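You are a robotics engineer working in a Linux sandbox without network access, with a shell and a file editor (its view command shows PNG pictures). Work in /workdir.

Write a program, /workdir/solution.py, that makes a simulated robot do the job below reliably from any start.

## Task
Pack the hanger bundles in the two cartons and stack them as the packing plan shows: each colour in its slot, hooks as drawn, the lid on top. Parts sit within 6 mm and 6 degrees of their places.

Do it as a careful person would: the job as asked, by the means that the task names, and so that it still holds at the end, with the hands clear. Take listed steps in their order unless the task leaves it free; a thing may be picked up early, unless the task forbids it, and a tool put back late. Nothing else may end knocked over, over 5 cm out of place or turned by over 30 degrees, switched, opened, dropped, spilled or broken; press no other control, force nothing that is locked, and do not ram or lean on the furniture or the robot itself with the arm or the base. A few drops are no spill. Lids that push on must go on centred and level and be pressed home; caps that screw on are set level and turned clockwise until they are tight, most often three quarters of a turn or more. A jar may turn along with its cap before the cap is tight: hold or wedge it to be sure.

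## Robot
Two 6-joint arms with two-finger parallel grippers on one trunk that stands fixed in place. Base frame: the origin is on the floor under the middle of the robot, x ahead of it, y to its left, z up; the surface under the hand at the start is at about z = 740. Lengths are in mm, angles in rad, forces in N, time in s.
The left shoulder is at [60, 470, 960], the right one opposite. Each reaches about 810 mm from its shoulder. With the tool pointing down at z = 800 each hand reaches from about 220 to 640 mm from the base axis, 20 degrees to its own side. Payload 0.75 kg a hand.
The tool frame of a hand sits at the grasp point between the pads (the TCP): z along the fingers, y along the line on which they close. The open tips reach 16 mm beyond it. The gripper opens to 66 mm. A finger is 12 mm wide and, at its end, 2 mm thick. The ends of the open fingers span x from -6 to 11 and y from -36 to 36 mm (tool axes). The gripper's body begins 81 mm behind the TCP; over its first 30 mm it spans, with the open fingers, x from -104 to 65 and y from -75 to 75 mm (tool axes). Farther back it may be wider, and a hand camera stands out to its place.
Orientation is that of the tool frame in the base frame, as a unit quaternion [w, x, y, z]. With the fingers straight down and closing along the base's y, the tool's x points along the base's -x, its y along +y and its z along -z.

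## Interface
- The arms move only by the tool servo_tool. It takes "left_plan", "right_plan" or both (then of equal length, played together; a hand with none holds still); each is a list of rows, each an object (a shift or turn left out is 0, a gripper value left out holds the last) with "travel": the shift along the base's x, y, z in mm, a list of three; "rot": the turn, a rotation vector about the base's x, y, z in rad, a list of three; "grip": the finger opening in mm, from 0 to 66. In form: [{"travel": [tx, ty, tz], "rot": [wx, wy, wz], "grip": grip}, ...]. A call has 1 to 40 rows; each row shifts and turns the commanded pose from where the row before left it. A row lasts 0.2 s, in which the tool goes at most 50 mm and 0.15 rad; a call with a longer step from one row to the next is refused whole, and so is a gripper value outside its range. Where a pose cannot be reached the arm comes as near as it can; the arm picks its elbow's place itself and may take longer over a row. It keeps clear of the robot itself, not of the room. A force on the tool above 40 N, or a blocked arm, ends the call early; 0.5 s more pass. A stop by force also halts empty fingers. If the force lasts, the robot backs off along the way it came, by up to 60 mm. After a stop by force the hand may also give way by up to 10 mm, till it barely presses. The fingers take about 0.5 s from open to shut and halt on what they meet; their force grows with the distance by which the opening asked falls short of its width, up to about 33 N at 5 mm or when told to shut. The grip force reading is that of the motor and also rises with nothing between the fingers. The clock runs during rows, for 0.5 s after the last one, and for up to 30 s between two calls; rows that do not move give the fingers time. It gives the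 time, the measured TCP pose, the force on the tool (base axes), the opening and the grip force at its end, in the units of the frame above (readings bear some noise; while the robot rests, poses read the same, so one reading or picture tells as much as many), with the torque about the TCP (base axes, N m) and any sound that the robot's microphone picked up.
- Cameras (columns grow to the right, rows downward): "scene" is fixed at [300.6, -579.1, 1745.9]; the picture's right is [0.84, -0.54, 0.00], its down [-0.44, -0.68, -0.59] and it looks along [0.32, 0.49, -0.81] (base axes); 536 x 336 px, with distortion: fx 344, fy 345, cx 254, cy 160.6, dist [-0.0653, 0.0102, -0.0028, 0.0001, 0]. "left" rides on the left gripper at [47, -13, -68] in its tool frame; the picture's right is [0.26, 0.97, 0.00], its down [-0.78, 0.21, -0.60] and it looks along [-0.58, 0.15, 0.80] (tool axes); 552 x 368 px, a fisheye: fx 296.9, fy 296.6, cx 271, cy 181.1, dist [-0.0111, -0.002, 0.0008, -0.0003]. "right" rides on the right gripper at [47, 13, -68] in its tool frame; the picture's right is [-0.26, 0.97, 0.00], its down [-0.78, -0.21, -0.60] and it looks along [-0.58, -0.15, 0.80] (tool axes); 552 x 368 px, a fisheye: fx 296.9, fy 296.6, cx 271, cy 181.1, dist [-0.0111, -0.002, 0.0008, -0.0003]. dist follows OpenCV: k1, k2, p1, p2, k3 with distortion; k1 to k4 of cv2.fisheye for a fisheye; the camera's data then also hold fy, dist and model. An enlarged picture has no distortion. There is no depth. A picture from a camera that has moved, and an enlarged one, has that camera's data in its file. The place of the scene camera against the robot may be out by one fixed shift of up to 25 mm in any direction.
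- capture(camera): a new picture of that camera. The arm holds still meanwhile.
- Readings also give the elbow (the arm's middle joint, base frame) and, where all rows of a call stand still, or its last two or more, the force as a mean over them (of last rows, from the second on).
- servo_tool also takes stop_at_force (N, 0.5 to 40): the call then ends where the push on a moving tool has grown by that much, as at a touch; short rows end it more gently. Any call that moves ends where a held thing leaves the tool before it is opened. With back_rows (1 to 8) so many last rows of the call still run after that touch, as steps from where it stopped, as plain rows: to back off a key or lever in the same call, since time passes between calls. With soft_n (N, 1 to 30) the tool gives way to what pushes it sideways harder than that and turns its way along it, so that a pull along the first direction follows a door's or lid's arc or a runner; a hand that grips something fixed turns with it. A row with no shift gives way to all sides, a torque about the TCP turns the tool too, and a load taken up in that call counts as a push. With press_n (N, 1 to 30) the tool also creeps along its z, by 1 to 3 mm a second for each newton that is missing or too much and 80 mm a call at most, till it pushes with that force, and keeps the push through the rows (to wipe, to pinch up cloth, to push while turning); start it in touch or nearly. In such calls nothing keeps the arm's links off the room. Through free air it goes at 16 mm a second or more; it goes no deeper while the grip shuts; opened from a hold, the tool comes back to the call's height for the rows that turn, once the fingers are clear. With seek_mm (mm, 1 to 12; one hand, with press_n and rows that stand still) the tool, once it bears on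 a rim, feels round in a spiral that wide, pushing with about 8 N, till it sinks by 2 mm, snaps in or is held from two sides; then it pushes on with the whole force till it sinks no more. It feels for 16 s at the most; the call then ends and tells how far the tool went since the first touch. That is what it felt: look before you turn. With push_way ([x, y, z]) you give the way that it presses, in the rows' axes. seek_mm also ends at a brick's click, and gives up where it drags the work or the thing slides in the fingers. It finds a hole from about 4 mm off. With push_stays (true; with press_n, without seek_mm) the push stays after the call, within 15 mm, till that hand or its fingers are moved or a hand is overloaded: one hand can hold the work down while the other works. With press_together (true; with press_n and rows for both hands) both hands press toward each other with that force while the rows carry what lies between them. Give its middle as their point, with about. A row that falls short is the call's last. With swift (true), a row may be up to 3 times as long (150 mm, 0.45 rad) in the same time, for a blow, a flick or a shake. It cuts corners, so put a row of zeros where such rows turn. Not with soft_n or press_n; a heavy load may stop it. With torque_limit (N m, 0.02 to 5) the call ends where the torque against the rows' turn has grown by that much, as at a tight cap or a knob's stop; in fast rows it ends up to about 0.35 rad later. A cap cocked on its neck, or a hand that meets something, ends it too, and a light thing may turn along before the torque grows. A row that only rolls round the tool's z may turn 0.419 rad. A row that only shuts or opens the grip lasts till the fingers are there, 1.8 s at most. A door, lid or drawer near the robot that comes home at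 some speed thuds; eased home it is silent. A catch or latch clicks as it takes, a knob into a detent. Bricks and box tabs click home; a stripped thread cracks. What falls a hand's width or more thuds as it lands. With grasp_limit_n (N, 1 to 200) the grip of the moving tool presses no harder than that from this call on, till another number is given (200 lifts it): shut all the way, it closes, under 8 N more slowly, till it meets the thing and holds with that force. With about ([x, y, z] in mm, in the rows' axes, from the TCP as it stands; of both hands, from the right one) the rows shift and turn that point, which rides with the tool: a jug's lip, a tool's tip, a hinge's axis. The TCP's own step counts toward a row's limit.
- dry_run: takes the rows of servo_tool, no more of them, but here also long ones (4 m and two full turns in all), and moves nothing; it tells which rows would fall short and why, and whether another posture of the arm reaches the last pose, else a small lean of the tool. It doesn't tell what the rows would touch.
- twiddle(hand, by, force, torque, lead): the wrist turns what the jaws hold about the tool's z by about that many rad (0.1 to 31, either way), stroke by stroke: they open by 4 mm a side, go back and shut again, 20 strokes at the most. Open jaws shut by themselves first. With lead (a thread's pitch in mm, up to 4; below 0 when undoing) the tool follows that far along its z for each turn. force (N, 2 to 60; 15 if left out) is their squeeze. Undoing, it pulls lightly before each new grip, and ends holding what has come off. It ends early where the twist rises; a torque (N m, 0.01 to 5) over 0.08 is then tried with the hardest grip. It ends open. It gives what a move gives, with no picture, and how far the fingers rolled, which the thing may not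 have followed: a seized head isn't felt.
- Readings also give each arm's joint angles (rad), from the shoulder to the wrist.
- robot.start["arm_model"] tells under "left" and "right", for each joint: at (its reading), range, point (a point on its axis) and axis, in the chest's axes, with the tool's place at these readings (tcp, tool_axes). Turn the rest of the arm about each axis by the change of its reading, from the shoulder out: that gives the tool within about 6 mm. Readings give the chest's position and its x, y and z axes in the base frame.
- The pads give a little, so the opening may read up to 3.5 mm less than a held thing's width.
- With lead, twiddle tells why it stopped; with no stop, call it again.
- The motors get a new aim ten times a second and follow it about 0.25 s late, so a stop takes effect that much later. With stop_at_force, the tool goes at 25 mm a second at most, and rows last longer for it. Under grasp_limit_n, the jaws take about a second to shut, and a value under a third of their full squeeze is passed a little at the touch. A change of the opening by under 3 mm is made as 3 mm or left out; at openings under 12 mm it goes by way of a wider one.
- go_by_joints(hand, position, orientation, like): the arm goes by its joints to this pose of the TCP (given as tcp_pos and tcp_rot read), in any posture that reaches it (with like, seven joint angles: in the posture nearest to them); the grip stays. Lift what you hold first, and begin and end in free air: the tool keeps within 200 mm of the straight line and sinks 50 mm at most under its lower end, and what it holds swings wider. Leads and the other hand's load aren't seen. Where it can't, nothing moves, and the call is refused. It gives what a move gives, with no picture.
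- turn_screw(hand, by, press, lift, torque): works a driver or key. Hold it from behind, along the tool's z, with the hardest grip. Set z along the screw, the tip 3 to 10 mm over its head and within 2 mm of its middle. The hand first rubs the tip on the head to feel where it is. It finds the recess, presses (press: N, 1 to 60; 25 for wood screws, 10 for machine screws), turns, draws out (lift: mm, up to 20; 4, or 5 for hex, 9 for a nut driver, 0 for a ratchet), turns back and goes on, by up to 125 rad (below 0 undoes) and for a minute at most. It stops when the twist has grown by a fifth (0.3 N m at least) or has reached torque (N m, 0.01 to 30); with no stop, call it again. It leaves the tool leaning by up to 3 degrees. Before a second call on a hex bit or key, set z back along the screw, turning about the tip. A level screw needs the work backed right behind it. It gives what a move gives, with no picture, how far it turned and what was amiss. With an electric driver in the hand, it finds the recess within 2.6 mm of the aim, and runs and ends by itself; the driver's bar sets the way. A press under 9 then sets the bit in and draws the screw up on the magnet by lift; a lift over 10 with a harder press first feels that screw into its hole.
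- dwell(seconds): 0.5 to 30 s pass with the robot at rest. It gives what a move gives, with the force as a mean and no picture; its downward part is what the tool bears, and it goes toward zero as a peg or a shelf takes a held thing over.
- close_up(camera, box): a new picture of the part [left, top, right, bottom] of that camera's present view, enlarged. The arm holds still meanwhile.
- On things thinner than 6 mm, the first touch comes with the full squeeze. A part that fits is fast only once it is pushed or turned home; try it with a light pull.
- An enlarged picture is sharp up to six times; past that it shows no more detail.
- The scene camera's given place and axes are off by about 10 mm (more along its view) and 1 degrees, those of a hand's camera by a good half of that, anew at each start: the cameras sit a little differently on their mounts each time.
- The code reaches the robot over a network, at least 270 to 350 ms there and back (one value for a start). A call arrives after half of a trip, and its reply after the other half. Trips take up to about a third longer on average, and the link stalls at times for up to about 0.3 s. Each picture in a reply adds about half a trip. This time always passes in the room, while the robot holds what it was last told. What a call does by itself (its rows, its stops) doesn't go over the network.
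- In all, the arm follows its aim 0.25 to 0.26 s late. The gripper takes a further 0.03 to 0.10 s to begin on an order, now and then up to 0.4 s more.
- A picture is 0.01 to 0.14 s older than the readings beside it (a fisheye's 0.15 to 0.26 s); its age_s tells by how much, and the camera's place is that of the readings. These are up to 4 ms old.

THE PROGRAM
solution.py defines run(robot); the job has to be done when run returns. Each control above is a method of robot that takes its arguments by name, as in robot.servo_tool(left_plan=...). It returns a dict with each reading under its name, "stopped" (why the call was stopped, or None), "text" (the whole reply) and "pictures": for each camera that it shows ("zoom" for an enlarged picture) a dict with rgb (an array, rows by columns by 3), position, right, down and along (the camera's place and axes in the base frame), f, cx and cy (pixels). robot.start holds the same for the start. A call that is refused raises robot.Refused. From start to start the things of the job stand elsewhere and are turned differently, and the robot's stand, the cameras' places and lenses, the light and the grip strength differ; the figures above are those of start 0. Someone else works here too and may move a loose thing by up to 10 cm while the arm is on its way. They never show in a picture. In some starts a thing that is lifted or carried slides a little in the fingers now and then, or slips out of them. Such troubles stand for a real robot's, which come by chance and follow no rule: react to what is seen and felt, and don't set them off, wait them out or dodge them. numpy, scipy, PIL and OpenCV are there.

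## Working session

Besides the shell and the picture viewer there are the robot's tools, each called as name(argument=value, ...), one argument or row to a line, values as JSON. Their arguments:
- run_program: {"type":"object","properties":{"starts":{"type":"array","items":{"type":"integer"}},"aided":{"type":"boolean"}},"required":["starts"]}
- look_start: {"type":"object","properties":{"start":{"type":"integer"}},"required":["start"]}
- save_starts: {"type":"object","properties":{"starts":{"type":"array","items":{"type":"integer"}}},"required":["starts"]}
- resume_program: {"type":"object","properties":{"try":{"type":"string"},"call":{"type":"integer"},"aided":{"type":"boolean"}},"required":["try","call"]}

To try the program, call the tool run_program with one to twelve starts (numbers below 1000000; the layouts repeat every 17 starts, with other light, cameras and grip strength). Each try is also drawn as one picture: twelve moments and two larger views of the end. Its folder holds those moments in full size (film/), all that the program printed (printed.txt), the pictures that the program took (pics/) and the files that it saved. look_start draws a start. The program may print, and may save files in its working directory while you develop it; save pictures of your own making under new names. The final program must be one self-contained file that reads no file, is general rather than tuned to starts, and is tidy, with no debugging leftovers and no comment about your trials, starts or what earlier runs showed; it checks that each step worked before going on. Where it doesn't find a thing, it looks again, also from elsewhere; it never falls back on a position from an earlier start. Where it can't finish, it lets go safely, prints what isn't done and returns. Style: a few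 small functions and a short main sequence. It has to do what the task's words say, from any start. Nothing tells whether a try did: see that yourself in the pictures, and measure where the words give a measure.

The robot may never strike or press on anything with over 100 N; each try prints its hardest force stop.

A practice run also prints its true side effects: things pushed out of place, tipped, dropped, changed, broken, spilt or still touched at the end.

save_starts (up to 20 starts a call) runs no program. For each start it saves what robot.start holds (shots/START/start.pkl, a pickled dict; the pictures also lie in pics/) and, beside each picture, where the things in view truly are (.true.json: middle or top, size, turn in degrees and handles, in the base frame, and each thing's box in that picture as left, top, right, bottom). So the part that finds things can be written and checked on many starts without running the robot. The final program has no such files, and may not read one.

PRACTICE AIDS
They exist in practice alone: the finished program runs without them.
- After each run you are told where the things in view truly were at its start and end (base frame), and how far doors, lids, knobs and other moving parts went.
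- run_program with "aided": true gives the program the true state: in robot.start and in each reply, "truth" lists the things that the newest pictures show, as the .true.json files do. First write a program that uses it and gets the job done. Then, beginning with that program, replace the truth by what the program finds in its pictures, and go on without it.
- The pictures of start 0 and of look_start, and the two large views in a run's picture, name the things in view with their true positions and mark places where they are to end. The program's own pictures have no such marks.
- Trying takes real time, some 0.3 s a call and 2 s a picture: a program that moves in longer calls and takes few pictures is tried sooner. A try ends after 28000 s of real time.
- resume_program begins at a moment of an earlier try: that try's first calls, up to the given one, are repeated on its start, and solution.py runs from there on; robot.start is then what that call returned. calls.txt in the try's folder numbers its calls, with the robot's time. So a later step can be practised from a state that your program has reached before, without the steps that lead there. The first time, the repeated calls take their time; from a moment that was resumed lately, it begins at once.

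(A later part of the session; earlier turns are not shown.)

```bash
cd /workdir && cat src/60_planning.py src/80_job.py
```

```text
# ------------------------------------------------------------------ planning

FIXED = [box((-400, 1300), (-1200, 1200), (0, TABLE)), box((-400, 185), (-650, 650), (0, 835)),
         box((-400, -40), (-150, 150), (0, 1600)), box((-40, 135), (400, 540), (0, 1010)),
         box((-40, 135), (-540, -400), (0, 1010))]
BODY_POINTS = surface(FOREARM, 45), surface(HAND, 28), surface(FINGERS, 28)
JOINT_MM = np.array([450, 450, 350, 130, 190, 110])
MARGIN, STEP_COST = 15, 3
SET_DOWN = spread(3, 3, .6, .15, .15, 1.5)


class Thing:
    """Something that rides on a base: a place of its own, an arm or another thing."""

    def __init__(self, name, shape, base=None, offset=np.eye(4), colour=None):
        self.name, self.shape, self.base, self.offset, self.colour, self.misses = name, shape, base, offset, colour, 0

    def pose(self):
        return self.base.pose() @ self.offset

    def centre(self):
        return (self.pose() @ self.shape.hull[0])[:3, 3]

    def model(self, T=np.eye(4)):
        return self.shape.placed(T, COLOURS.get(self.colour, LIGHT))

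    def rest_on(self, base, T):
        self.base, self.offset = base, inv(base.pose()) @ T


class Station:
    """Where a thing rests on a base, how far above that it is let go and is just clear, and where it comes in."""

    def __init__(self, base, rest=np.eye(4), drop=0, hover=12, aside=0):
        self.base, self.rest, self.aside = base, rest, aside
        self.ways = raised(rest, [drop, hover, hover]) @ move(Y, [0, 0, aside])

    def poses(self):
        return self.base.pose() @ self.ways


def on_table(x, y, yaw):
    return Station(Place(pose(x, y, TABLE, yaw), SET_DOWN))


def on_carton(carton, height, yaw=0):
    return Station(carton, pose(z=height, yaw=yaw), 0, CARTON_HIGH - height + 8)


def in_carton(carton, slot, entry):
    rest = pose(0, (3 - slot) * SLOT_PITCH, FLOOR)
    return Station(carton, rest, 26, TOOTH_TIPS - FLOOR + 7, (slot - entry) * SLOT_PITCH)


def in_rack(rack, slot, turned):
    return Station(rack, pose(0, (slot - 3) * RACK_PITCH, RACK_FLOOR, turned * np.pi), 10, RACK_TIPS - RACK_FLOOR + 8)


def body_points(arm, q):
    """Points on the forearm, the hand and the fingers."""
    frames = arm.frames(q)
    return [apply(frames[..., link, :, :], points) for link, points in zip((9, 14, 14), BODY_POINTS)]


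def reach_costs(arms, shape, ways, grasps):
    """Strain of each arm and grasp over the poses of stations."""
    tools = ways[..., None, :, :] @ grasps
    tools = np.concatenate([tools, tools[..., :1, :, :, :] @ shape.back], -4)
    return np.concatenate([strain(arm.solve(tools)).max(-2) for arm in arms], -1)


def route(arm, start, goal, obstacles, load=None, hold=np.eye(4)):
    """Joint waypoints around the obstacles that keep a load upright, or None."""
    def clearance(q):
        points = body_points(arm, q) + ([apply(arm.tool(q) @ hold, load.points)] if load else [])
        return gaps(np.concatenate(points, -2), obstacles).min(-1)

    def allowed(q):
        near_ends = norm((q[:, None] - ends) * JOINT_MM) / 5 + end_gaps - 3
        level = (arm.tool(q) @ hold)[:, 2, 2] > (least_level if load else -2)
        return level & (clearance(q) > np.minimum(near_ends.min(1), MARGIN))

    ends = np.array([start, goal])
    end_gaps, least_level = clearance(ends), min(.92, (arm.tool(start) @ hold)[2, 2] - .02)
    for width in (0, 50, 90, 140):
        count = 3 * width
        T = arm.tool(start + np.clip(RANDOM.uniform(-.2, 1.2, (count, 1)), 0, 1) * (goal - start)) @ hold
        shift = RANDOM.normal([0, 0, width], width, (count, 3))
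        T[:, :3, :3] = pose(yaw=RANDOM.normal(0, width / 150, count) + (yaw_of(T) if load else 0))[:, :3, :3] @ (
            np.eye(3) if load else T[:, :3, :3])
        T[:, :3, 3] += shift
        nodes = arm.solve(T @ inv(hold))
        nodes = nodes[within_reach(nodes)]
        path = shortest_way(np.vstack([ends, nodes[allowed(nodes)]]), allowed)
        if path is not None:
            return path


def shortest_way(nodes, allowed):
    """From node 0 to node 1 by straight joint moves, each checked only when it is wanted."""
    lengths, checked = norm((nodes[:, None] - nodes) * JOINT_MM) + 40, set()
    for _ in range(150):
        after = dijkstra(lengths, indices=1, return_predecessors=True)[1]
        if after[0] < 0:
            return None
        way = [0]
        while way[-1] != 1:
            i, j = way[-1], after[way[-1]]
            if (i, j) not in checked and not allowed(np.linspace(nodes[i], nodes[j], int(lengths[i, j] / 16))).all():
                lengths[i, j] = lengths[j, i] = np.inf
                break
            checked.add((i, j))
            way.append(j)
        else:
            return nodes[way[1:]]


class Planner:
    """Chooses grasps, ways and places for the arms among the things."""

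    def __init__(self, arms):
        self.arms, self.things, self.table = arms, [], None

    def hulls(self, *without):
        return np.vstack([FIXED] + [thing.pose() @ thing.shape.hull for thing in self.things
                                    if thing not in without and thing.base not in without])

    def other(self, arm):
        return self.arms[arm is self.arms[0]]

    def obstacles(self, arm, *without):
        return np.vstack([self.hulls(*without), self.other(arm).boxes()])

    def room(self, thing, spots):
        """How clear of the others and how far inside the known table a thing would stand at (x, y, yaw)."""
        foot = surface(thing.shape.hull[:1] @ np.diag([1, 1, 1e-3, 1]), 48)
        foot = np.unique(foot[abs(apply(inv(thing.shape.hull[0]), foot)).max(1) > .99] * [1, 1, 0], axis=0)
        points = apply(pose(spots[:, 0], spots[:, 1], TABLE + 25, spots[:, 2]), foot)
        inside = np.minimum(points[..., :2] - self.table[0], self.table[1] - points[..., :2]).min((1, 2))
        return gaps(points, self.hulls(thing)).min(1), inside

    def table_stops(self, thing):
        """Free places on the table at which a thing can be taken anew."""
        spots = RANDOM.uniform([*self.table[0], -np.pi], [*self.table[1], np.pi], (3000, 3))
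        spots = np.vstack([spots, [*thing.pose()[:2, 3], yaw_of(thing.pose())] + RANDOM.normal(0, [50, 50, .7], (300, 3))])
        clear, inside = self.room(thing, spots)
        return [on_table(*spot) for spot in RANDOM.permutation(spots[(clear > MARGIN + 3) & (inside > -10)])[:160]]

    def stack_spot(self, carton, tiers):
        """The (x, y, yaw) from which the slots of both tiers are easiest to fill with their bundles."""
        spots = np.mgrid[self.table[0, 0] + 60:740:22, -450:450:15, -np.pi:np.pi:np.pi / 12].reshape(3, -1).T
        for step in (1, .4, .15):
            clear, inside = self.room(carton, spots)
            usable = (clear > 7) & (inside > -40)
            spots, costs = spots[usable], ((25 - clear) / 14) ** 2 + (np.minimum(inside, 0) / 22) ** 2
            costs = costs[usable] + sum(self.tier_costs(spots, NESTED * i, bundles) for i, bundles in enumerate(tiers))
            if not np.isfinite(costs).any():
                raise Trouble('no place for the stack')
            best = spots[np.argsort(costs)[:10]]
            spots = np.vstack([best, best.repeat(40, 0) + RANDOM.normal(0, step * np.array([12, 10, .1]), (400, 3))])
        return best[0]

    def tier_costs(self, spots, height, bundles):
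        ways = pose(0, [[-3 * SLOT_PITCH], [3 * SLOT_PITCH]], [TOOTH_TIPS + 8, CARTON_HIGH + MARGIN + 3])
        tools = pose(spots[:, 0], spots[:, 1], TABLE + height, spots[:, 2])[:, None, None] @ ways
        costs = np.concatenate([strain(arm.solve(tools[..., None, :, :] @ BUNDLE.grasps)) for arm in self.arms], -1)
        put = np.maximum(costs[:, :, 0].max(1), costs[:, :, 1].min(1)) + np.tile(BUNDLE.effort, 2)
        ways = np.array([self.open_way(bundle, Station(bundle)).poses() for bundle in bundles])
        take, turned = (reach_costs(self.arms, BUNDLE, ways @ move(RZ, turn), BUNDLE.grasps) for turn in (0, np.pi))
        by_a_stop = STEP_COST + (put + np.minimum(take, turned).min(0)).min(1)
        return np.minimum((put + take[:, None]).min(2), by_a_stop).mean(0)

    def open_way(self, thing, station):
        """Raise a station's last pose until the thing is above all low things near it."""
        others = self.hulls(thing)
        others = others[others[:, 2, 3] + abs(others[:, 2, :3]).sum(1) < (station.base.pose() @ station.rest)[2, 3] + 145]
        for _ in range(40):
            if gaps(apply(station.poses()[2], thing.shape.points), others).min() > MARGIN + 1:
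                break
            station.ways[2] = raised(station.ways[2], 4)
        return station

    def fits(self, arm, thing, grasp, station):
        """Whether the arm has room to hold a thing at a station and to come and go."""
        ways = station.poses()
        q = arm.solve(np.vstack([ways @ grasp, [ways[0] @ grasp @ thing.shape.back]]))
        forearm, hand, fingers = body_points(arm, q)
        others = self.hulls(thing)
        return (abs(np.diff(q[[3, 0, 1, 2]], axis=0)).max() < 1.2
                and gaps(np.hstack([forearm, hand]), others).min() > 2
                and gaps(hand[0], ways[0] @ thing.shape.hull).min() > 2
                and (thing.shape is BUNDLE or gaps(fingers, others).min() > 2))

    def first_move(self, thing, goals, stops):
        """The first arm and grasp, and all stations, of the moves that bring a thing to one of the goals."""
        shape, stations = thing.shape, [self.open_way(thing, s) for s in (Station(thing), *goals, *stops)]
        holds = [(arm, grasp) for arm in self.arms for grasp in shape.grasps]
        ways = np.array([station.poses() for station in stations])
        costs = reach_costs(self.arms, shape, ways, shape.grasps)
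        costs[1:] = np.maximum(costs[1:], reach_costs(self.arms, shape, ways[1:], shape.squared))
        costs, checked = costs + [[abs(station.aside) / 80] for station in stations], set()
        while chain := cheapest_chain(costs, np.tile(shape.effort, 2) + STEP_COST, len(goals)):
            for s, g in chain:
                if (s, g) not in checked and not self.fits(holds[g][0], thing, holds[g][1], stations[s]):
                    costs[s, g] = np.inf
                    break
                checked.add((s, g))
            else:
                s, g = chain[1]
                arm, grasp = holds[g]
                if route(arm, *arm.solve(ways[[0, s], 2] @ grasp), self.hulls(thing), shape, inv(grasp)) is not None:
                    return arm, grasp, [stations[0]] + [stations[s] for s, g in chain[1::2]]
                costs[0, g] = np.inf
        raise Trouble(f'no way to move the {thing.name}')


def cheapest_chain(costs, effort, goals):
    """(station, grasp) at both ends of each move from station 0 to one of the goals that follow it."""
    to_go = np.full(len(costs), np.inf)
    to_go[1:goals + 1] = 0
    for _ in range(4):
        holding = (costs + to_go[:, None]).min(0) + effort
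        to_go = np.minimum(to_go, (costs + holding).min(1))
    chain, s = [], 0
    while 0 < to_go[s] < np.inf:
        g = np.argmin(costs[s] + holding)
        chain.append((s, g))
        s = np.argmin(costs[:, g] + to_go)
        chain.append((s, g))
    return chain


# ------------------------------------------------------------------- the job

PLAN = {'yellow': ('blue', 'blue', 'pink', 'white', 'white', 'gold', 'gold'),  # from the back to the band
        'green': ('white', 'blue', 'gold', 'gold', 'pink', 'pink', 'white')}


class Packer:
    """Moves things from station to station."""

    def __init__(self, scene):
        self.scene = scene

    def take(self, arm, thing, grasp, station):
        scene, shape = self.scene, thing.shape
        scene.park(scene.other(arm))
        planned = thing.pose()
        scene.travel(arm, planned @ grasp @ shape.back, grip=shape.opening)
        scene.check(arm, thing)
        if norm((thing.pose() - planned)[:3, 3]) > 15:
            raise Trouble(f'the {thing.name} has moved')
        arm.settle(thing.pose() @ grasp @ shape.back, (2.5, 2, 4))
        arm.go(thing.pose() @ grasp, speed=16)
        arm.settle(thing.pose() @ grasp, (2, 1, 1.5))
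        start, tools = thing.pose(), station.poses() @ grasp
        arm.grip(0)
        if abs(arm.width - shape.thick) > shape.thick / 5 + 1:
            raise Trouble(f'the {thing.name} was missed')
        off = log(inv(arm.tool()) @ start @ grasp) * [1, 0, 1, 0, 1, 0]
        thing.base, thing.offset = arm, exp(off) @ inv(grasp)
        scene.grasped(arm, thing, grasp)
        arm.go(tools[1], raised(tools[2], 130 * abs(grasp[2, 1])))
        scene.check_held(arm, thing)

    def put(self, arm, thing, station):
        scene = self.scene

        def tool(way, aside=0):
            return station.poses()[way] @ move(Y, aside) @ inv(thing.offset)

        scene.travel(arm, tool(2), thing)
        scene.check_held(arm, thing, station.base)
        arm.settle(tool(2), (2, 3, 5), thing.offset)
        for aside in (0, 0, 2.2, -2.2):
            arm.go(tool(1, aside), speed=20)
            scene.check_held(arm, thing, station.base)
            arm.settle(tool(1, aside), (1.5, .8, 2.5), thing.offset)
            if self.lower(arm, thing, tool(1, aside), tool(0, aside)):
                break
        else:
            raise Trouble(f'the {thing.name} does not go in')
        arm.grip(thing.shape.thick + (7 if thing.shape is BUNDLE else 20))
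        scene.released(thing, station)
        arm.go(arm.tool() @ thing.shape.back)
        scene.check_put(arm, thing, station)

    def lower(self, arm, thing, hover, rest):
        """Go down in stages; False where the thing stands on something."""
        depth = (hover - rest)[2, 3]
        for down in (19, depth) if depth > 24 else (depth,):
            target = raised(hover, -down)
            arm.go(target, speed=10)
            self.scene.entered(arm, thing, target)
            if ((arm.tool() - target) @ thing.offset)[2, 3] > 5.5:
                return False
        return True

    def bring(self, thing, goals):
        later = []
        for _ in range(8):
            arm, grasp, (start, station, *later) = self.scene.first_move(thing, goals, later[:-1] + self.scene.stops(thing))
            try:
                self.take(arm, thing, grasp, start)
                self.put(arm, thing, station)
            except Trouble as trouble:
                self.scene.recover(arm, thing, trouble)
                continue
            if station in goals:
                return
        raise Trouble(f'the {thing.name} is not in its place')

    def pack(self, carton, bundles):
        shoulder = self.scene.arms[int(bundles[0].pose()[1, 3] < 0)].links[:3]
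        slots = list(range(7))[::1 if apply(inv(carton.pose()), [shoulder])[0, 1] < 0 else -1]
        for i, slot in enumerate(slots):
            self.bring(bundles[slot], [in_carton(carton, slot, entry) for entry in slots[i:]])


def share_out(racks, bundles):
    """The bundles for the slots of each carton, from the rack that suits it best."""
    tiers, left = [], list(bundles)
    for colours in PLAN.values():
        rack = max(racks, key=lambda r: sum(min(colours.count(c), sum(b.base is r and b.name.startswith(c) for b in left))
                                            for c in set(colours)))
        tiers.append([])
        for colour in colours:
            tiers[-1].append(max((b for b in left if b.name.startswith(colour)), key=lambda b: b.base is rack))
            left.remove(tiers[-1][-1])
    return tiers


def do_job(scene):
    packer, (yellow, green, lid) = Packer(scene), (scene.yellow, scene.green, scene.lid)
    lower, upper = share_out(scene.racks, scene.bundles)
    packer.bring(yellow, [on_table(*scene.stack_spot(yellow, (lower, upper)))])
    packer.pack(yellow, lower)
    packer.bring(green, [on_carton(yellow, NESTED)])
    packer.pack(green, upper)
    packer.bring(lid, [on_carton(green, LID_SEAT, yaw) for yaw in (0, np.pi)])
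    for arm in scene.arms:
        scene.park(arm)
```

```bash
cd /workdir && cat src/70_scene.py; cat base_dev.py; cat rec.py
```

```text
# --------------------------------------------------------------------- scene

AREAS = [surface([box((230, 950), ys, (TABLE, 900))], 2000) for ys in ((-620, 150), (-150, 620))]
UNKNOWN = box((200, 1000), (-650, 650), (TABLE, 900))
JUST_FOUND = spread(50, 50, .4, .05, .05, 6)
RESTING = spread(2, 2, .4, .1, .1, .8)
JUST_PUT = spread(3, 3, 3, 1.3, 1.3, 1.2)


class Eyes(Planner):
    """Moves the cameras and keeps the known things and the calibration up to date from each picture."""

    def __init__(self, robot):
        super().__init__([Arm(robot, name) for name in ('left', 'right')])
        self.robot, self.camera = robot, SceneCamera(robot.start['pictures']['scene'])
        self.overview = View(robot.start['pictures']['scene'], self.camera)
        self.survey, self.marks, self.votes = Survey(self.arms + [self.camera]), [], defaultdict(Counter)

    def travel(self, arm, T, load=None, **options):
        goal = arm.solve(T)
        held = (load.shape, load.offset) if load else ()
        path = route(arm, arm.q, goal, self.obstacles(arm, load), *held) if within_reach(goal, 2 * DEG) else None
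        if path is None:
            raise Trouble(f'no way for the {arm.name} arm')
        arm.follow(path, **options)

    def park(self, *arms):
        for arm in arms:
            T = pointing(270, 540 * arm.side, 1100, 0)
            if norm((arm.tool() - T)[:3, 3]) > 30:
                self.travel(arm, T, grip=66)

    def aim(self, arm, point, distance, marks=()):
        """Bring a hand's camera to a new view of a point that shows much of the marks; False if there is none."""
        around, spin = RANDOM.uniform(-np.pi, np.pi, (2, 4000))
        cameras = (pose(*point, around) @ move(RY, np.arccos(RANDOM.uniform(.35, 1, 4000)))
                   @ move(Z, distance * RANDOM.uniform(.8, 1.2, 4000)) @ move(RX, np.pi) @ move(RZ, spin) @ move(RX, -.17))
        q = arm.solve(cameras @ inv(arm.mount()))
        costs = strain(q) + abs(norm((q - arm.q) * JOINT_MM) - 350) / 500
        best = np.argsort(costs)[:min(200, np.isfinite(costs).sum())]
        best = best[gaps(np.hstack(body_points(arm, q[best])), self.obstacles(arm)).min(-1, initial=999) > 50][:80]
        screens = self.screens(arm)
        for i in sorted(best, key=lambda i: costs[i] - sum(len(m.plain(cameras[i], screens)) ** .5 for m in marks))[:3]:
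            path = route(arm, arm.q, q[i], self.obstacles(arm))
            if path is not None:
                arm.follow(path, grip=66, rest=1)
                return True
        return False

    def screens(self, eye, *without):
        """Boxes that may hide things from an eye."""
        return np.vstack([arm.boxes() for arm in self.arms if arm is not eye] + [
            thing.pose() @ thing.shape.boxes for thing in self.things if thing not in without])

    def look(self, arm):
        view = View(self.robot.capture(camera=arm.name)['pictures'][arm.name], arm)
        if arm.width > 60:
            sight_fingers(self.survey, view)
        view.cover_fingers()
        return self.study(view)

    def zoom(self, points):
        pixels = self.overview.project(apply(inv(self.overview.pose()), points))
        size = np.array(self.overview.covered.shape[::-1]) - 1
        corners = [*np.clip(pixels.min(0), 0, size - 40), *np.clip(pixels.max(0), 40, size)]
        reply = self.robot.close_up(camera='scene', box=[float(value) for value in corners])
        return self.study(View(reply['pictures']['zoom'], self.camera))

    def study(self, view):
        for thing in self.things:
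            if isinstance(thing.base, Place) and (thing.shape is not RACK or self.marks):
                self.sight(view, thing)
        return view

    def sight(self, view, thing, narrow=1, sure=0):
        """Look for a thing where it is expected and, if it is there, learn from it."""
        parts = [part for part in self.things if part.base is thing and thing.shape is RACK]
        shape = joined([thing.model()] + [part.model(part.offset) for part in parts])
        guess, cov = self.survey.expect(view, thing.base)
        fit = Fit(view, shape, guess, cov * narrow, inv(view.pose()) @ self.screens(view.eye, thing, *parts))
        if fit.share < thing.shape.trust + sure or fit.count < 25 + 1000 * sure:
            thing.misses += len(fit.edges) > 150
            return False
        self.survey.add(fit, thing.base)
        thing.misses = 0
        self.read(view, thing, view.pose() @ fit.pose)
        return True

    def read(self, view, thing, T):
        """Count the votes of the marks on a thing that the view shows at that pose."""
        camera, screens = thing.pose() @ inv(T) @ view.pose(), self.screens(view.eye)
        for mark in self.marks:
            if mark.thing is thing:
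                points = mark.plain(camera, screens)
                tints = view.tints(points[~view.covers(points)])
                self.votes[mark.question].update(mark.meanings[tint] for tint in tints if tint in mark.meanings)


class Scene(Eyes):
    """Finds the things and measures them."""

    def __init__(self, robot):
        super().__init__(robot)
        self.cartons, self.racks = ([Thing(name, shape) for _ in range(2)] for name, shape in (('carton', CARTON), ('rack', RACK)))
        self.lid, self.card = Thing('lid', LID), Thing('packing plan', CARD)
        self.missing = [*self.cartons, self.lid, self.card, *self.racks]
        self.marks = [*band_marks(*self.cartons), *band_marks(*self.cartons[::-1]), *plan_marks(self.card)]
        self.views_taken = Counter()

    def hulls(self, *without):
        return np.vstack([super().hulls(*without), [UNKNOWN][:len(self.missing)] or np.zeros((0, 4, 4))])

    def explore(self):
        """Look around until all things are found and read and the arms are calibrated."""
        for _ in range(4):
            self.drop_missed()
            if self.missing:
                self.park(*self.arms)
                for area in AREAS:
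                    self.discover(self.zoom(area))
            for arm in self.arms:
                for _ in range(14):
                    if wishes := self.wishes(arm):
                        self.park(self.other(arm))
                        self.inspect(arm, *wishes[RANDOM.integers(len(wishes))])
            if not self.missing and not self.unread():
                return
        raise Trouble(f'cannot make out the {(self.missing or [self.unread()[0].thing])[0].name}')

    def unread(self):
        return [mark for mark in self.marks if mark.thing in self.things and leader(self.votes[mark.question]) is None]

    def wishes(self, arm):
        """Points on an arm's side that its camera should see, with the distance and the marks there."""
        wishes, unread = [], self.unread()
        if self.views_taken[arm] < 10:
            wishes += [(thing.centre(), 400) for thing in self.things if thing.shape in (CARTON, LID)]
        if self.views_taken[arm] >= 4:
            wishes += [(mark.centre(), 210 if mark.thing.shape is RACK else 400, [m for m in unread if m.thing is mark.thing])
                       for mark in unread]
        if self.missing:
            wishes.append((RANDOM.uniform([300, 0, 800], [850, 450, 800]) * [1, arm.side, 1], 420))
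        return [wish for wish in wishes if wish[0][1] * arm.side > -170]

    def inspect(self, arm, *wish):
        if self.aim(arm, *wish):
            self.discover(self.look(arm))
            self.views_taken[arm] += 1
            self.drop_missed()

    def drop_missed(self):
        """Give up the places of things that were twice not seen there."""
        for thing in [thing for thing in self.things if thing.misses >= 2]:
            self.lose(thing)

    def lose(self, thing):
        if thing.shape is RACK:
            self.marks = [mark for mark in self.marks if mark.thing is not thing]
        self.things = [other for other in self.things if thing is not other and not (thing.shape is RACK and other.base is thing)]
        self.missing.append(thing)

    def discover(self, view):
        search = Search(view) if self.missing else None
        for thing in list(self.missing):
            places = search.racks() if thing.shape is RACK else search.places(thing.shape)
            free = (T for T in places if all(norm((T - other.pose())[:2, 3]) > 150 for other in self.things))
            if any(self.try_place(view, thing, T) for T in islice(free, 3)):
                self.missing.remove(thing)

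    def try_place(self, view, thing, T):
        """Take a missing thing to stand at a pose, if the view bears that out."""
        before = thing.base, thing.offset, self.things
        if thing.base and thing.shape is not CARD and np.cos(yaw_of(T) - yaw_of(thing.pose())) < 0:
            T = T @ move(RZ, np.pi)
        thing.base, thing.offset = Place(T, JUST_FOUND), np.eye(4)
        bundles = self.bundles_in(view, thing) if thing.shape is RACK else []
        self.things = self.things + [thing] + bundles
        if len(bundles) == 7 * (thing.shape is RACK) and self.sight(view, thing, .04, .1):
            self.marks += hook_marks(thing, bundles)
            return True
        thing.base, thing.offset, self.things = before
        return False

    def bundles_in(self, view, rack):
        """The bundles whose colours the view plainly shows in the slots of a rack."""
        bundles = []
        for slot in RACK_SLOTS:
            points = Mark(rack, apply(slot, CREST)).plain(view.pose(), self.screens(view.eye))
            colour = leader(Counter(view.tints(points[~view.covers(points)])), 5)
            if colour in COLOURS:
                bundles.append(Thing(f'{colour} bundle', BUNDLE, rack, slot, str(colour)))
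        return bundles
import sys; sys.path.insert(0,'/workdir')
import time
def tpose(t): return pose(t['centre'][0],t['centre'][1],t['centre'][2]-t['size'][2]/2,t['yaw']*DEG)
def xyz(T): return np.r_[T[:3,3],Rotation.from_matrix(T[:3,:3]).as_euler('ZYX',degrees=True)]
np.set_printoptions(precision=1,suppress=True,linewidth=190)
class DevScene(Planner):
    def other(s,arm): return s.arms[arm is s.arms[0]]
    def build(s,L):
        g=lambda n:tpose([t for t in L if n in t['name']][0]); pin=spread(.7,.7,.4,.05,.05,.4)
        s.yellow,s.green,s.lid=[Thing(n,sh,Place(g(n),pin)) for n,sh in(('yellow',CARTON),('green',CARTON),('lid',LID))]
        s.card=Thing('card',CARD,Place(pose(*g('lid')[:3,3])@pose(140,20,0,-np.pi/2),pin)); s.racks=[]; s.bundles=[]
        for sg in(1,-1):
            b=sorted([t for t in L if 'bundle' in t['name'] and t['centre'][1]*sg>0],key=lambda t:t['centre'][0])
            c=np.array([t['centre'] for t in b]); idx=[0,1,2,3,4,5,6] if len(b)==7 else [0,2,3,4,5,6] if norm(c[1]-c[0])>40 else [0,1,2,3,4,6]
            k=np.polyfit(np.array(idx)-3,c[:,:2],1); R=pose(*k[1],740,np.arctan2(k[0,1],k[0,0])-np.pi/2)
            rack=Thing('rack',RACK,Place(R,pin)); s.racks.append(rack)
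            for i in range(7):
                t=b[idx.index(i)] if i in idx else dict(name='white hanger bundle',yaw=-90)
                st=in_rack(rack,i,t['yaw']>0); s.bundles.append(Thing(t['name'].split()[0]+f" {'LR'[sg<0]}{i}",BUNDLE,rack,st.rest))
        s.things=[s.yellow,s.green,s.lid,s.card]+s.racks+s.bundles
        P=np.vstack([surface(t.pose()@t.shape.hull,300) for t in s.things])[:,:2]; s.table=np.array([P.min(0),P.max(0)])
    def travel(s,arm,T,load=None,**k):
        q=arm.solve(T)
        if not within_reach(q,2*DEG): raise Trouble('cannot reach')
        path=route(arm,arm.q,q,s.obstacles(arm,load),load and load.shape,load.offset if load else np.eye(4))
        if path is None: raise Trouble('no way')
        arm.follow(path,**k)
    def park(s,arm):
        T=pointing(270,540*arm.side,1100,0)
        if norm((arm.tool()-T)[:3,3])>20: s.travel(arm,T)
    def stops(s,thing):
        if thing.shape is not BUNDLE: return s.table_stops(thing)
        return [in_rack(r,i,t) for r in s.racks for i in range(7) for t in(0,1) if all(b is thing or b.base is not r or abs(b.offset[1,3]-(i-3)*RACK_PITCH)>10 for b in s.bundles)]
    def released(s,thing,st):
        if thing.shape is BUNDLE: thing.base,thing.offset=st.base,st.rest
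        else: thing.base,thing.offset=Place(st.poses()[0],SET_DOWN),np.eye(4)
    def first_move(s,thing,goals,stops):
        t=time.time(); arm,g,sts=Planner.first_move(s,thing,goals,stops); st=sts[1]; w=st.poses()
        s.say(f"{thing.name}: {arm.name} tilt {np.degrees(np.arccos(-g[2,2])):.0f} roll {np.arcsin(g[2,1])/DEG:.0f} at {g[:2,3].round()} -> {'GOAL' if st in goals else 'stop'} {xyz(w[0])[:4].round()} aside {st.aside:.0f} up {sts[0].ways[2][2,3]:.0f},{w[2][2,3]-w[0][2,3]:.0f} ({time.time()-t:.1f}s)",st in goals and thing.shape is BUNDLE)
        return arm,g,sts
"""dev only: record / replay the robot"""
import pickle,copy,glob,numpy as np,cv2,time
def strip(r):
    r=dict(r); r['pictures']={k:{a:b for a,b in v.items() if a!='rgb'} for k,v in r.get('pictures',{}).items()}; r.pop('text',None); return r
class Recorder:
    def __init__(s,robot):
        s.r=robot; s.start=robot.start; s.Refused=robot.Refused; s.f=open('rec.pkl','wb'); s.n=0; s.last=robot.start; s.clock=0; s.put('start',{},robot.start)
    def put(s,name,kw,r):
        x=strip(r)
        if r.get('stopped') or 'sound' in r.get('text','').lower() or 'heard' in r.get('text','').lower(): x['text']=r.get('text')
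        pickle.dump((s.n,name,kw,x),s.f); s.f.flush()
    def note(s,*a): pickle.dump((s.n,'note',a,None),s.f); s.f.flush()
    def __getattr__(s,name):
        def call(**kw):
            s.n+=1
            r=getattr(s.r,name)(**kw); s.put(name,kw,r); s.last=r; s.clock=r.get('clock',s.clock); return r
        return call
def load(d):
    f=open(d+'/rec.pkl','rb'); out=[]
    while True:
        try: out.append(pickle.load(f))
        except EOFError: return out
def fill(d,n,r):
    r=dict(r); r['pictures']={k:dict(v,rgb=cv2.imread(f'{d}/pics/{n:03d}_{k}.png')[...,::-1].copy()) for k,v in r['pictures'].items()}; return r
def load(d,pictures=True):
    f=open(d+'/rec.pkl','rb'); out=[]
    while True:
        try: out.append(pickle.load(f))
        except Exception: break
    files=[p for p in sorted(glob.glob(d+'/pics/*.png'),key=lambda p:int(p.split('/')[-1].split('_')[0])) if '/000_' not in p]
    for n,name,kw,r in out:
        for k,v in (r or {}).get('pictures',{}).items():
            v['file']=f'{d}/pics/000_{k}.png' if name=='start' else files.pop(0)
            assert v['file'].endswith(k+'.png'),(v['file'],k)
    return out
def pic(v): return dict(v,rgb=cv2.imread(v['file'])[...,::-1].copy())
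```

run_program(
  starts=[17,18,19,20],
  aided=true,
)

```text
start 17: the program ran to its end; ended at 164 s after 66 calls; force stops 0; side effects: none; picture: runs/015_start17/film.png
truly, at the start (base frame, mm): yellow banded carton middle [590.0, 69.0, 816.0], turned -27.0 degrees; green banded carton middle [795.0, -288.0, 816.0], turned 55.0 degrees; carton lid middle [690.0, 390.0, 765.0], turned -90.0 degrees; gold hanger bundle middle [427.0, -243.0, 808.0], turned -86.0 degrees; gold hanger bundle middle [415.0, 412.0, 808.0], turned -100.0 degrees; white hanger bundle middle [514.0, -236.0, 808.0], turned -86.0 degrees; white hanger bundle middle [501.0, 397.0, 808.0], turned 80.0 degrees; pink hanger bundle middle [358.0, 423.0, 808.0], turned -100.0 degrees; blue hanger bundle middle [370.0, -247.0, 808.0], turned -86.0 degrees; blue hanger bundle middle [485.0, -239.0, 808.0], turned -86.0 degrees; white hanger bundle middle [444.0, 407.0, 808.0], turned -100.0 degrees; pink hanger bundle middle [543.0, -234.0, 808.0], turned -86.0 degrees; pink hanger bundle middle [530.0, 392.0, 808.0], turned -100.0 degrees; gold hanger bundle middle [387.0, 417.0, 808.0], turned 80.0 degrees; gold hanger bundle middle [456.0, -241.0, 808.0], turned 94.0 degrees; blue hanger bundle middle [472.0, 402.0, 808.0], turned -100.0 degrees
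truly, at the end (base frame, mm): yellow banded carton middle [590.0, 69.0, 816.0], turned -27.0 degrees; green banded carton middle [795.0, -288.0, 816.0], turned 55.0 degrees; carton lid middle [690.0, 390.0, 765.0], turned -90.0 degrees; gold hanger bundle middle [427.0, -243.0, 808.0], turned -86.0 degrees; gold hanger bundle middle [415.0, 412.0, 808.0], turned -100.0 degrees; white hanger bundle middle [514.0, -236.0, 808.0], turned -86.0 degrees; white hanger bundle middle [501.0, 397.0, 808.0], turned 80.0 degrees; pink hanger bundle middle [358.0, 423.0, 808.0], turned -100.0 degrees; blue hanger bundle middle [370.0, -247.0, 808.0], turned -86.0 degrees; blue hanger bundle middle [485.0, -239.0, 808.0], turned -86.0 degrees; white hanger bundle middle [444.0, 407.0, 808.0], turned -100.0 degrees; pink hanger bundle middle [543.0, -234.0, 808.0], turned -86.0 degrees; pink hanger bundle middle [530.0, 392.0, 808.0], turned -100.0 degrees; gold hanger bundle middle [387.0, 417.0, 808.0], turned 80.0 degrees; gold hanger bundle middle [456.0, -241.0, 808.0], turned 94.0 degrees; blue hanger bundle middle [472.0, 402.0, 808.0], turned -100.0 degrees

start 18: the program ran to its end; ended at 165 s after 64 calls; force stops 0; side effects: none; picture: runs/015_start18/film.png
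truly, at the start (base frame, mm): yellow banded carton middle [410.0, -49.0, 816.0], turned 1.0 degrees; green banded carton middle [675.0, -346.0, 816.0], turned 66.0 degrees; carton lid middle [646.0, 253.0, 765.0], turned -95.0 degrees; gold hanger bundle middle [352.0, -350.0, 808.0], turned -91.0 degrees; gold hanger bundle middle [364.0, 233.0, 808.0], turned -95.0 degrees; white hanger bundle middle [439.0, -352.0, 808.0], turned -91.0 degrees; white hanger bundle middle [450.0, 225.0, 808.0], turned 85.0 degrees; pink hanger bundle middle [306.0, 238.0, 808.0], turned -95.0 degrees; blue hanger bundle middle [294.0, -349.0, 808.0], turned -91.0 degrees; blue hanger bundle middle [410.0, -351.0, 808.0], turned -91.0 degrees; white hanger bundle middle [393.0, 230.0, 808.0], turned -95.0 degrees; pink hanger bundle middle [468.0, -352.0, 808.0], turned -91.0 degrees; pink hanger bundle middle [479.0, 223.0, 808.0], turned -95.0 degrees; gold hanger bundle middle [335.0, 235.0, 808.0], turned 85.0 degrees; gold hanger bundle middle [381.0, -350.0, 808.0], turned 89.0 degrees; blue hanger bundle middle [422.0, 228.0, 808.0], turned -95.0 degrees
truly, at the end (base frame, mm): yellow banded carton middle [410.0, -49.0, 816.0], turned 1.0 degrees; green banded carton middle [675.0, -346.0, 816.0], turned 66.0 degrees; carton lid middle [646.0, 253.0, 765.0], turned -95.0 degrees; gold hanger bundle middle [352.0, -350.0, 808.0], turned -91.0 degrees; gold hanger bundle middle [364.0, 233.0, 808.0], turned -95.0 degrees; white hanger bundle middle [439.0, -352.0, 808.0], turned -91.0 degrees; white hanger bundle middle [450.0, 225.0, 808.0], turned 85.0 degrees; pink hanger bundle middle [306.0, 238.0, 808.0], turned -95.0 degrees; blue hanger bundle middle [294.0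, -349.0, 808.0], turned -91.0 degrees; blue hanger bundle middle [410.0, -351.0, 808.0], turned -91.0 degrees; white hanger bundle middle [393.0, 230.0, 808.0], turned -95.0 degrees; pink hanger bundle middle [468.0, -352.0, 808.0], turned -91.0 degrees; pink hanger bundle middle [479.0, 223.0, 808.0], turned -95.0 degrees; gold hanger bundle middle [335.0, 235.0, 808.0], turned 85.0 degrees; gold hanger bundle middle [381.0, -350.0, 808.0], turned 89.0 degrees; blue hanger bundle middle [422.0, 228.0, 808.0], turned -95.0 degrees

start 19: the program ran to its end; ended at 178 s after 67 calls; force stops 0; side effects: none; picture: runs/015_start19/film.png
truly, at the start (base frame, mm): yellow banded carton middle [460.0, 22.0, 816.0], turned 168.0 degrees; green banded carton middle [752.0, -280.0, 816.0], turned 154.0 degrees; carton lid middle [589.0, 387.0, 765.0], turned -91.0 degrees; gold hanger bundle middle [351.0, -293.0, 808.0], turned -90.0 degrees; gold hanger bundle middle [311.0, 397.0, 808.0], turned -82.0 degrees; white hanger bundle middle [438.0, -294.0, 808.0], turned -90.0 degrees; white hanger bundle middle [397.0, 410.0, 808.0], turned 98.0 degrees; pink hanger bundle middle [253.0, 388.0, 808.0], turned -82.0 degrees; blue hanger bundle middle [293.0, -293.0, 808.0], turned -90.0 degrees; blue hanger bundle middle [409.0, -294.0, 808.0], turned -90.0 degrees; white hanger bundle middle [340.0, 401.0, 808.0], turned -82.0 degrees; pink hanger bundle middle [467.0, -294.0, 808.0], turned -90.0 degrees; pink hanger bundle middle [426.0, 414.0, 808.0], turned -82.0 degrees; gold hanger bundle middle [282.0, 393.0, 808.0], turned 98.0 degrees; gold hanger bundle middle [380.0, -293.0, 808.0], turned 90.0 degrees; blue hanger bundle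 middle [368.0, 405.0, 808.0], turned -82.0 degrees
truly, at the end (base frame, mm): yellow banded carton middle [460.0, 22.0, 816.0], turned 168.0 degrees; green banded carton middle [752.0, -280.0, 816.0], turned 154.0 degrees; carton lid middle [589.0, 387.0, 765.0], turned -91.0 degrees; gold hanger bundle middle [351.0, -293.0, 808.0], turned -90.0 degrees; gold hanger bundle middle [311.0, 397.0, 808.0], turned -82.0 degrees; white hanger bundle middle [438.0, -294.0, 808.0], turned -90.0 degrees; white hanger bundle middle [397.0, 410.0, 808.0], turned 98.0 degrees; pink hanger bundle middle [253.0, 388.0, 808.0], turned -82.0 degrees; blue hanger bundle middle [293.0, -293.0, 808.0], turned -90.0 degrees; blue hanger bundle middle [409.0, -294.0, 808.0], turned -90.0 degrees; white hanger bundle middle [340.0, 401.0, 808.0], turned -82.0 degrees; pink hanger bundle middle [467.0, -294.0, 808.0], turned -90.0 degrees; pink hanger bundle middle [426.0, 414.0, 808.0], turned -82.0 degrees; gold hanger bundle middle [282.0, 393.0, 808.0], turned 98.0 degrees; gold hanger bundle middle [380.0, -293.0, 808.0], turned 90.0 degrees; blue hanger bundle middle [368.0, 405.0, 808.0], turned -82.0 degrees

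start 20: the program ran to its end; ended at 231 s after 79 calls; force stops 0; side effects: none; picture: runs/015_start20/film.png
truly, at the start (base frame, mm): yellow banded carton middle [456.0, 11.0, 816.0], turned -171.0 degrees; green banded carton middle [616.0, -340.0, 816.0], turned -103.0 degrees; carton lid middle [604.0, 307.0, 765.0], turned -96.0 degrees; gold hanger bundle middle [320.0, -321.0, 808.0], turned -85.0 degrees; gold hanger bundle middle [318.0, 327.0, 808.0], turned -100.0 degrees; white hanger bundle middle [407.0, -313.0, 808.0], turned -85.0 degrees; white hanger bundle middle [404.0, 311.0, 808.0], turned 80.0 degrees; pink hanger bundle middle [261.0, 337.0, 808.0], turned -100.0 degrees; blue hanger bundle middle [262.0, -326.0, 808.0], turned -85.0 degrees; blue hanger bundle middle [378.0, -316.0, 808.0], turned -85.0 degrees; white hanger bundle middle [347.0, 321.0, 808.0], turned -100.0 degrees; pink hanger bundle middle [436.0, -310.0, 808.0], turned -85.0 degrees; pink hanger bundle middle [432.0, 306.0, 808.0], turned -100.0 degrees; gold hanger bundle middle [290.0, 332.0, 808.0], turned 80.0 degrees; gold hanger bundle middle [349.0, -318.0, 808.0], turned 95.0 degrees; blue hanger bundle middle [375.0, 316.0, 808.0], turned -100.0 degrees
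truly, at the end (base frame, mm): yellow banded carton middle [456.0, 11.0, 816.0], turned -171.0 degrees; green banded carton middle [616.0, -340.0, 816.0], turned -103.0 degrees; carton lid middle [604.0, 307.0, 765.0], turned -96.0 degrees; gold hanger bundle middle [320.0, -321.0, 808.0], turned -85.0 degrees; gold hanger bundle middle [318.0, 327.0, 808.0], turned -100.0 degrees; white hanger bundle middle [407.0, -313.0, 808.0], turned -85.0 degrees; white hanger bundle middle [404.0, 311.0, 808.0], turned 80.0 degrees; pink hanger bundle middle [261.0, 337.0, 808.0], turned -100.0 degrees; blue hanger bundle middle [262.0, -326.0, 808.0], turned -85.0 degrees; blue hanger bundle middle [378.0, -316.0, 808.0], turned -85.0 degrees; white hanger bundle middle [347.0, 321.0, 808.0], turned -100.0 degrees; pink hanger bundle middle [436.0, -310.0, 808.0], turned -85.0 degrees; pink hanger bundle middle [432.0, 306.0, 808.0], turned -100.0 degrees; gold hanger bundle middle [290.0, 332.0, 808.0], turned 80.0 degrees; gold hanger bundle middle [349.0, -318.0, 808.0], turned 95.0 degrees; blue hanger bundle middle [375.0, 316.0, 808.0], turned -100.0 degrees
```

```bash
cd /workdir && grep -H -E "BAD|SURVEY|TROUBLE|!!!" runs/015_*/log.txt; cat runs/015_start20/log.txt
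```

```text
runs/015_start17/log.txt: 66  164 BAD carton [ 0.6 -5.4  0.2] 0.3 [246]
runs/015_start17/log.txt: 66  164 BAD carton [ 1.6 -4.3  0.3] -0.5 [453, 5]
runs/015_start17/log.txt: 66  164 BAD pink bundle [ 3.5 -3.4  0.7] -0.3 [32, 9]
runs/015_start17/log.txt: 66  164 BAD white bundle [ 3.1 -3.3  0.6] -0.3 [24, 5]
runs/015_start17/log.txt: 66  164 BAD blue bundle [ 2.7 -3.2  0.6] -0.3 [77, 29]
runs/015_start17/log.txt: 66  164 BAD white bundle [ 3.3 -3.1  0.6] -0.3 [19, 1]
runs/015_start17/log.txt: 66  164 BAD gold bundle [ 2.9 -3.   0.6] -0.3 [36, 7]
runs/015_start17/log.txt: 66  164 BAD gold bundle [ 3.4 -2.9  0.6] -0.3 [21, 1]
runs/015_start17/log.txt: 66  164 BAD lid [ 2.8 -4.1  0.5] 179.7 []
runs/015_start17/log.txt: 66  164 BAD blue bundle [-0.5 -4.6  0.6] -0.3 [59, 8]
runs/015_start17/log.txt: 66  164 BAD gold bundle [-0.5 -4.4  0.6] -0.3 [26, 3]
runs/015_start17/log.txt: 66  164 BAD gold bundle [-0.6 -4.3  0.6] -0.3 [33, 4]
runs/015_start17/log.txt: 66  164 SURVEY views [20, 10] worst 5.4 bad 12 cpu 15
runs/015_start18/log.txt: 64  164 BAD carton [2.2 6.3 0.5] 0.6 [296]
runs/015_start18/log.txt: 64  164 BAD lid [-2.   5.9  0.4] -179.4 []
runs/015_start18/log.txt: 64  164 BAD pink bundle [-2.3  5.4  0.6] 0.4 [45, 5]
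runs/015_start18/log.txt: 64  164 BAD white bundle [-2.5  4.7  0.6] 0.4 [19, 2]
runs/015_start18/log.txt: 64  164 BAD blue bundle [-1.6  5.   0.7] 0.4 [71, 2]
runs/015_start18/log.txt: 64  164 BAD white bundle [-1.7  4.3  0.7] 0.4 [30, 10]
runs/015_start18/log.txt: 64  164 BAD gold bundle [-1.8  4.6  0.7] 0.4 [37, 4]
runs/015_start18/log.txt: 64  164 BAD gold bundle [-2.   3.9  0.7] 0.4 [34, 1]
runs/015_start18/log.txt: 64  164 BAD pink bundle [-2.1  4.2  0.7] 0.4 [35]
runs/015_start18/log.txt: 64  164 BAD carton [-0.4  4.2  0.2] 0.4 [368, 40]
runs/015_start18/log.txt: 64  164 BAD pink bundle [2.1 4.7 0.6] 0.8 [23, 1]
runs/015_start18/log.txt: 64  164 BAD white bundle [2.1 3.8 0.6] 0.8 [20, 3]
runs/015_start18/log.txt: 64  164 BAD blue bundle [2.1 3.9 0.6] 0.8 [56, 15]
runs/015_start18/log.txt: 64  164 BAD gold bundle [2.1 4.1 0.6] 0.8 [39]
runs/015_start18/log.txt: 64  164 SURVEY views [16, 13] worst 6.7 bad 14 cpu 24
runs/015_start19/log.txt:  8   20 !!! lose carton
runs/015_start19/log.txt: 67  178 BAD carton [4.2 0.  0.2] -0.1 [193]
runs/015_start19/log.txt: 67  178 SURVEY views [15, 15] worst 4.2 bad 1 cpu 18
runs/015_start20/log.txt: 79  230 BAD carton [-4.8  3.3  0.4] 0.0 [491]
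runs/015_start20/log.txt: 79  230 BAD carton [-3.   3.4  0.5] 0.3 [332, 35]
runs/015_start20/log.txt: 79  230 BAD lid [-6.7  3.2  0.5] -179.8 []
runs/015_start20/log.txt: 79  230 BAD pink bundle [-5.9  3.1  0.6] 0.4 [57, 7]
runs/015_start20/log.txt: 79  230 BAD white bundle [-5.4  2.8  0.6] 0.4 [18, 2]
runs/015_start20/log.txt: 79  230 BAD blue bundle [-5.9  2.6  0.6] 0.4 [108, 13]
runs/015_start20/log.txt: 79  230 BAD white bundle [-5.4  2.3  0.6] 0.4 [37, 11]
runs/015_start20/log.txt: 79  230 BAD gold bundle [-5.9  3.1  0.6] 0.4 [98, 4]
runs/015_start20/log.txt: 79  230 BAD gold bundle [-5.3  2.8  0.6] 0.4 [58, 2]
runs/015_start20/log.txt: 79  230 BAD pink bundle [-5.8  2.5  0.6] 0.4 [61, 4]
runs/015_start20/log.txt: 79  230 BAD pink bundle [-3.7  3.1  0.6] -0.1 [57, 1]
runs/015_start20/log.txt: 79  230 BAD white bundle [-3.8  2.7  0.6] -0.1 [32]
runs/015_start20/log.txt: 79  230 BAD blue bundle [-3.9  2.3  0.6] -0.1 [48, 1]
runs/015_start20/log.txt: 79  230 BAD gold bundle [-4.   2.9  0.6] -0.1 [32, 1]
runs/015_start20/log.txt: 79  230 BAD gold bundle [-4.2  2.5  0.6] -0.1 [22]
runs/015_start20/log.txt: 79  230 BAD blue bundle [-4.4  2.7  0.6] -0.1 [44]
runs/015_start20/log.txt: 79  230 SURVEY views [16, 20] worst 7.4 bad 16 cpu 36
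  3    7    scene
  3    7     try carton [443.6  18.9 740.    9.8]  +cart 0.82/339
  3    7     try carton [ 609.3 -326.9  740.    77.9]  +cart 0.96/279
  3    7     try lid [586.7 320.7 740.   84.9]  +lid 1.00/189
  3    7     try packing plan [750.9 297.8 740.  -88.1]  +pack 1.00/212
  3    7     try rack [332.8 331.6 740.   80.6]  +rack 0.62/603
  4    7    scene +cart 0.85/351 +cart 1.00/264 +lid 1.00/190 +pack 1.00/380 +rack 0.61/592
  6   16    left +cart 0.93/330 -cart 0.64/200 +lid 1.00/130 -pack 0.31/19 +rack 0.65/62
  8   20    left +cart 0.98/322 +cart 0.73/239 +lid 1.00/95 -pack 0.32/7 +rack 0.50/110
 10   27    left +lid 1.00/195 +pack 0.86/149 +rack 0.55/275
 12   33    left +cart 1.00/144 +cart 0.75/53 +lid 0.99/231 +pack 0.98/327 +rack 0.53/176
 14   39    left +cart 0.95/42 +lid 0.99/126 +pack 1.00/91 +rack 0.54/453
 16   45    left +cart 0.97/87 +lid 0.99/228 +pack 0.98/162 +rack 0.57/516
 18   50    left +lid 1.00/76 +pack 0.91/311
 20   55    left +cart 0.74/28 +lid 1.00/69 +pack 0.97/207
 22   61    left +cart 0.99/342 +cart 0.83/199 +lid 1.00/93 -pack 1.00/20 +rack 0.60/300
 24   66    left +lid 1.00/124 -pack 0.77/20 +rack 0.49/532
 26   72    left +cart 0.92/147 +cart 0.79/88 +lid 1.00/130 +pack 0.78/263
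 28   78    left -cart 0.95/19 +lid 1.00/79 +rack 0.54/462
 30   82    left +cart 0.98/95 +lid 1.00/146 +pack 1.00/46 +rack 0.66/846
 32   88    left +cart 1.00/83 +lid 1.00/141 +pack 0.97/61 +rack 0.61/628
 35   95    right +cart 0.84/314 +cart 0.89/84 +pack 0.85/154 +rack 0.74/175
 37  100    right +cart 0.86/220 +cart 0.88/151 +pack 1.00/30 +rack 0.55/107
 39  107    right +cart 0.96/372 +pack 0.97/130
 41  114    right +cart 0.81/286 +cart 0.99/283 +lid 0.99/104 +pack 0.83/139 +rack 0.48/108
 43  122    right +cart 0.89/325 +cart 1.00/160 +lid 0.98/100 +pack 0.86/191 +rack 0.53/244
 45  130    right +cart 0.83/297 +cart 0.99/345 +lid 1.00/102 +pack 0.89/318 +rack 0.47/213
 47  136    right +cart 0.86/334 +cart 1.00/163 +lid 1.00/68 +pack 0.88/170 +rack 0.58/225
 49  142    right +cart 0.88/295 +cart 0.99/172 +lid 0.99/134 +pack 0.79/67 +rack 0.54/527
 51  148    right +cart 0.97/63 +cart 0.92/306
 53  154    right +cart 1.00/100 +cart 1.00/368
 55  158    right +cart 0.97/277 +cart 0.85/353 +rack 0.48/301
 57  164    right +cart 0.90/137 +cart 0.91/277 +pack 0.65/55
 59  170    right +cart 0.96/300
 59  170     try rack [ 352.8 -321.6  740.    95.3]  +rack 0.60/611
 61  176    right +cart 0.73/199 +cart 0.84/105 +pack 0.87/167 -rack 0.42/15 +rack 0.38/356
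 64  188    left +cart 0.93/158 +cart 0.66/165 +lid 0.99/179 +pack 0.97/218 +rack 0.47/303
 66  193    left +cart 0.75/93 +rack 0.44/401 -rack 0.30/12
 69  204    right +cart 0.68/140 +cart 0.95/90 +rack 0.39/149 +rack 0.49/422
 71  209    right +cart 0.91/163 +cart 0.93/129 -lid 0.73/22 +rack 0.38/27 +rack 0.53/480
 73  215    right +cart 0.77/112 +cart 1.00/40 -pack 0.65/17 +rack 0.38/93 +rack 0.46/390
 75  221    right +cart 1.00/40 +cart 0.91/31 +rack 0.48/513
 77  225    right +cart 0.87/27 +cart 0.97/263 +rack 0.46/399
 79  230    right -cart 0.67/18 +cart 0.93/299 +rack 0.47/421
 79  230 BAD carton [-4.8  3.3  0.4] 0.0 [491]
 79  230 BAD carton [-3.   3.4  0.5] 0.3 [332, 35]
 79  230 BAD lid [-6.7  3.2  0.5] -179.8 []
 79  230 BAD pink bundle [-5.9  3.1  0.6] 0.4 [57, 7]
 79  230 BAD white bundle [-5.4  2.8  0.6] 0.4 [18, 2]
 79  230 BAD blue bundle [-5.9  2.6  0.6] 0.4 [108, 13]
 79  230 BAD white bundle [-5.4  2.3  0.6] 0.4 [37, 11]
 79  230 BAD gold bundle [-5.9  3.1  0.6] 0.4 [98, 4]
 79  230 BAD gold bundle [-5.3  2.8  0.6] 0.4 [58, 2]
 79  230 BAD pink bundle [-5.8  2.5  0.6] 0.4 [61, 4]
 79  230 BAD pink bundle [-3.7  3.1  0.6] -0.1 [57, 1]
 79  230 BAD white bundle [-3.8  2.7  0.6] -0.1 [32]
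 79  230 BAD blue bundle [-3.9  2.3  0.6] -0.1 [48, 1]
 79  230 BAD gold bundle [-4.   2.9  0.6] -0.1 [32, 1]
 79  230 BAD gold bundle [-4.2  2.5  0.6] -0.1 [22]
 79  230 white bundle [0. 0. 0.] -0.0 [23, 5]
 79  230 BAD blue bundle [-4.4  2.7  0.6] -0.1 [44]
 79  230 {('band', 0): ('yellow', [90]), (0, 0): ('blue', [103]), (0, 1): ('blue', [108]), (0, 2): ('pink', [114]), (0, 3): ('white', [167]), (0, 4): ('white', [176]), (0, 5): ('gold', [180]), (0, 6): ('gold', [169]), 'hooks': (0, [124, 67]), ('band', 1): ('green', [165]), (1, 0): ('white', [130]), (1, 1): ('blue', [150]), (1, 2): ('gold', [154]), (1, 3): ('gold', [158]), (1, 4): ('pink', [195]), (1, 5): ('pink', [185]), (1, 6): ('white', [168, 1])}
 79  230 SURVEY views [16, 20] worst 7.4 bad 16 cpu 36
```

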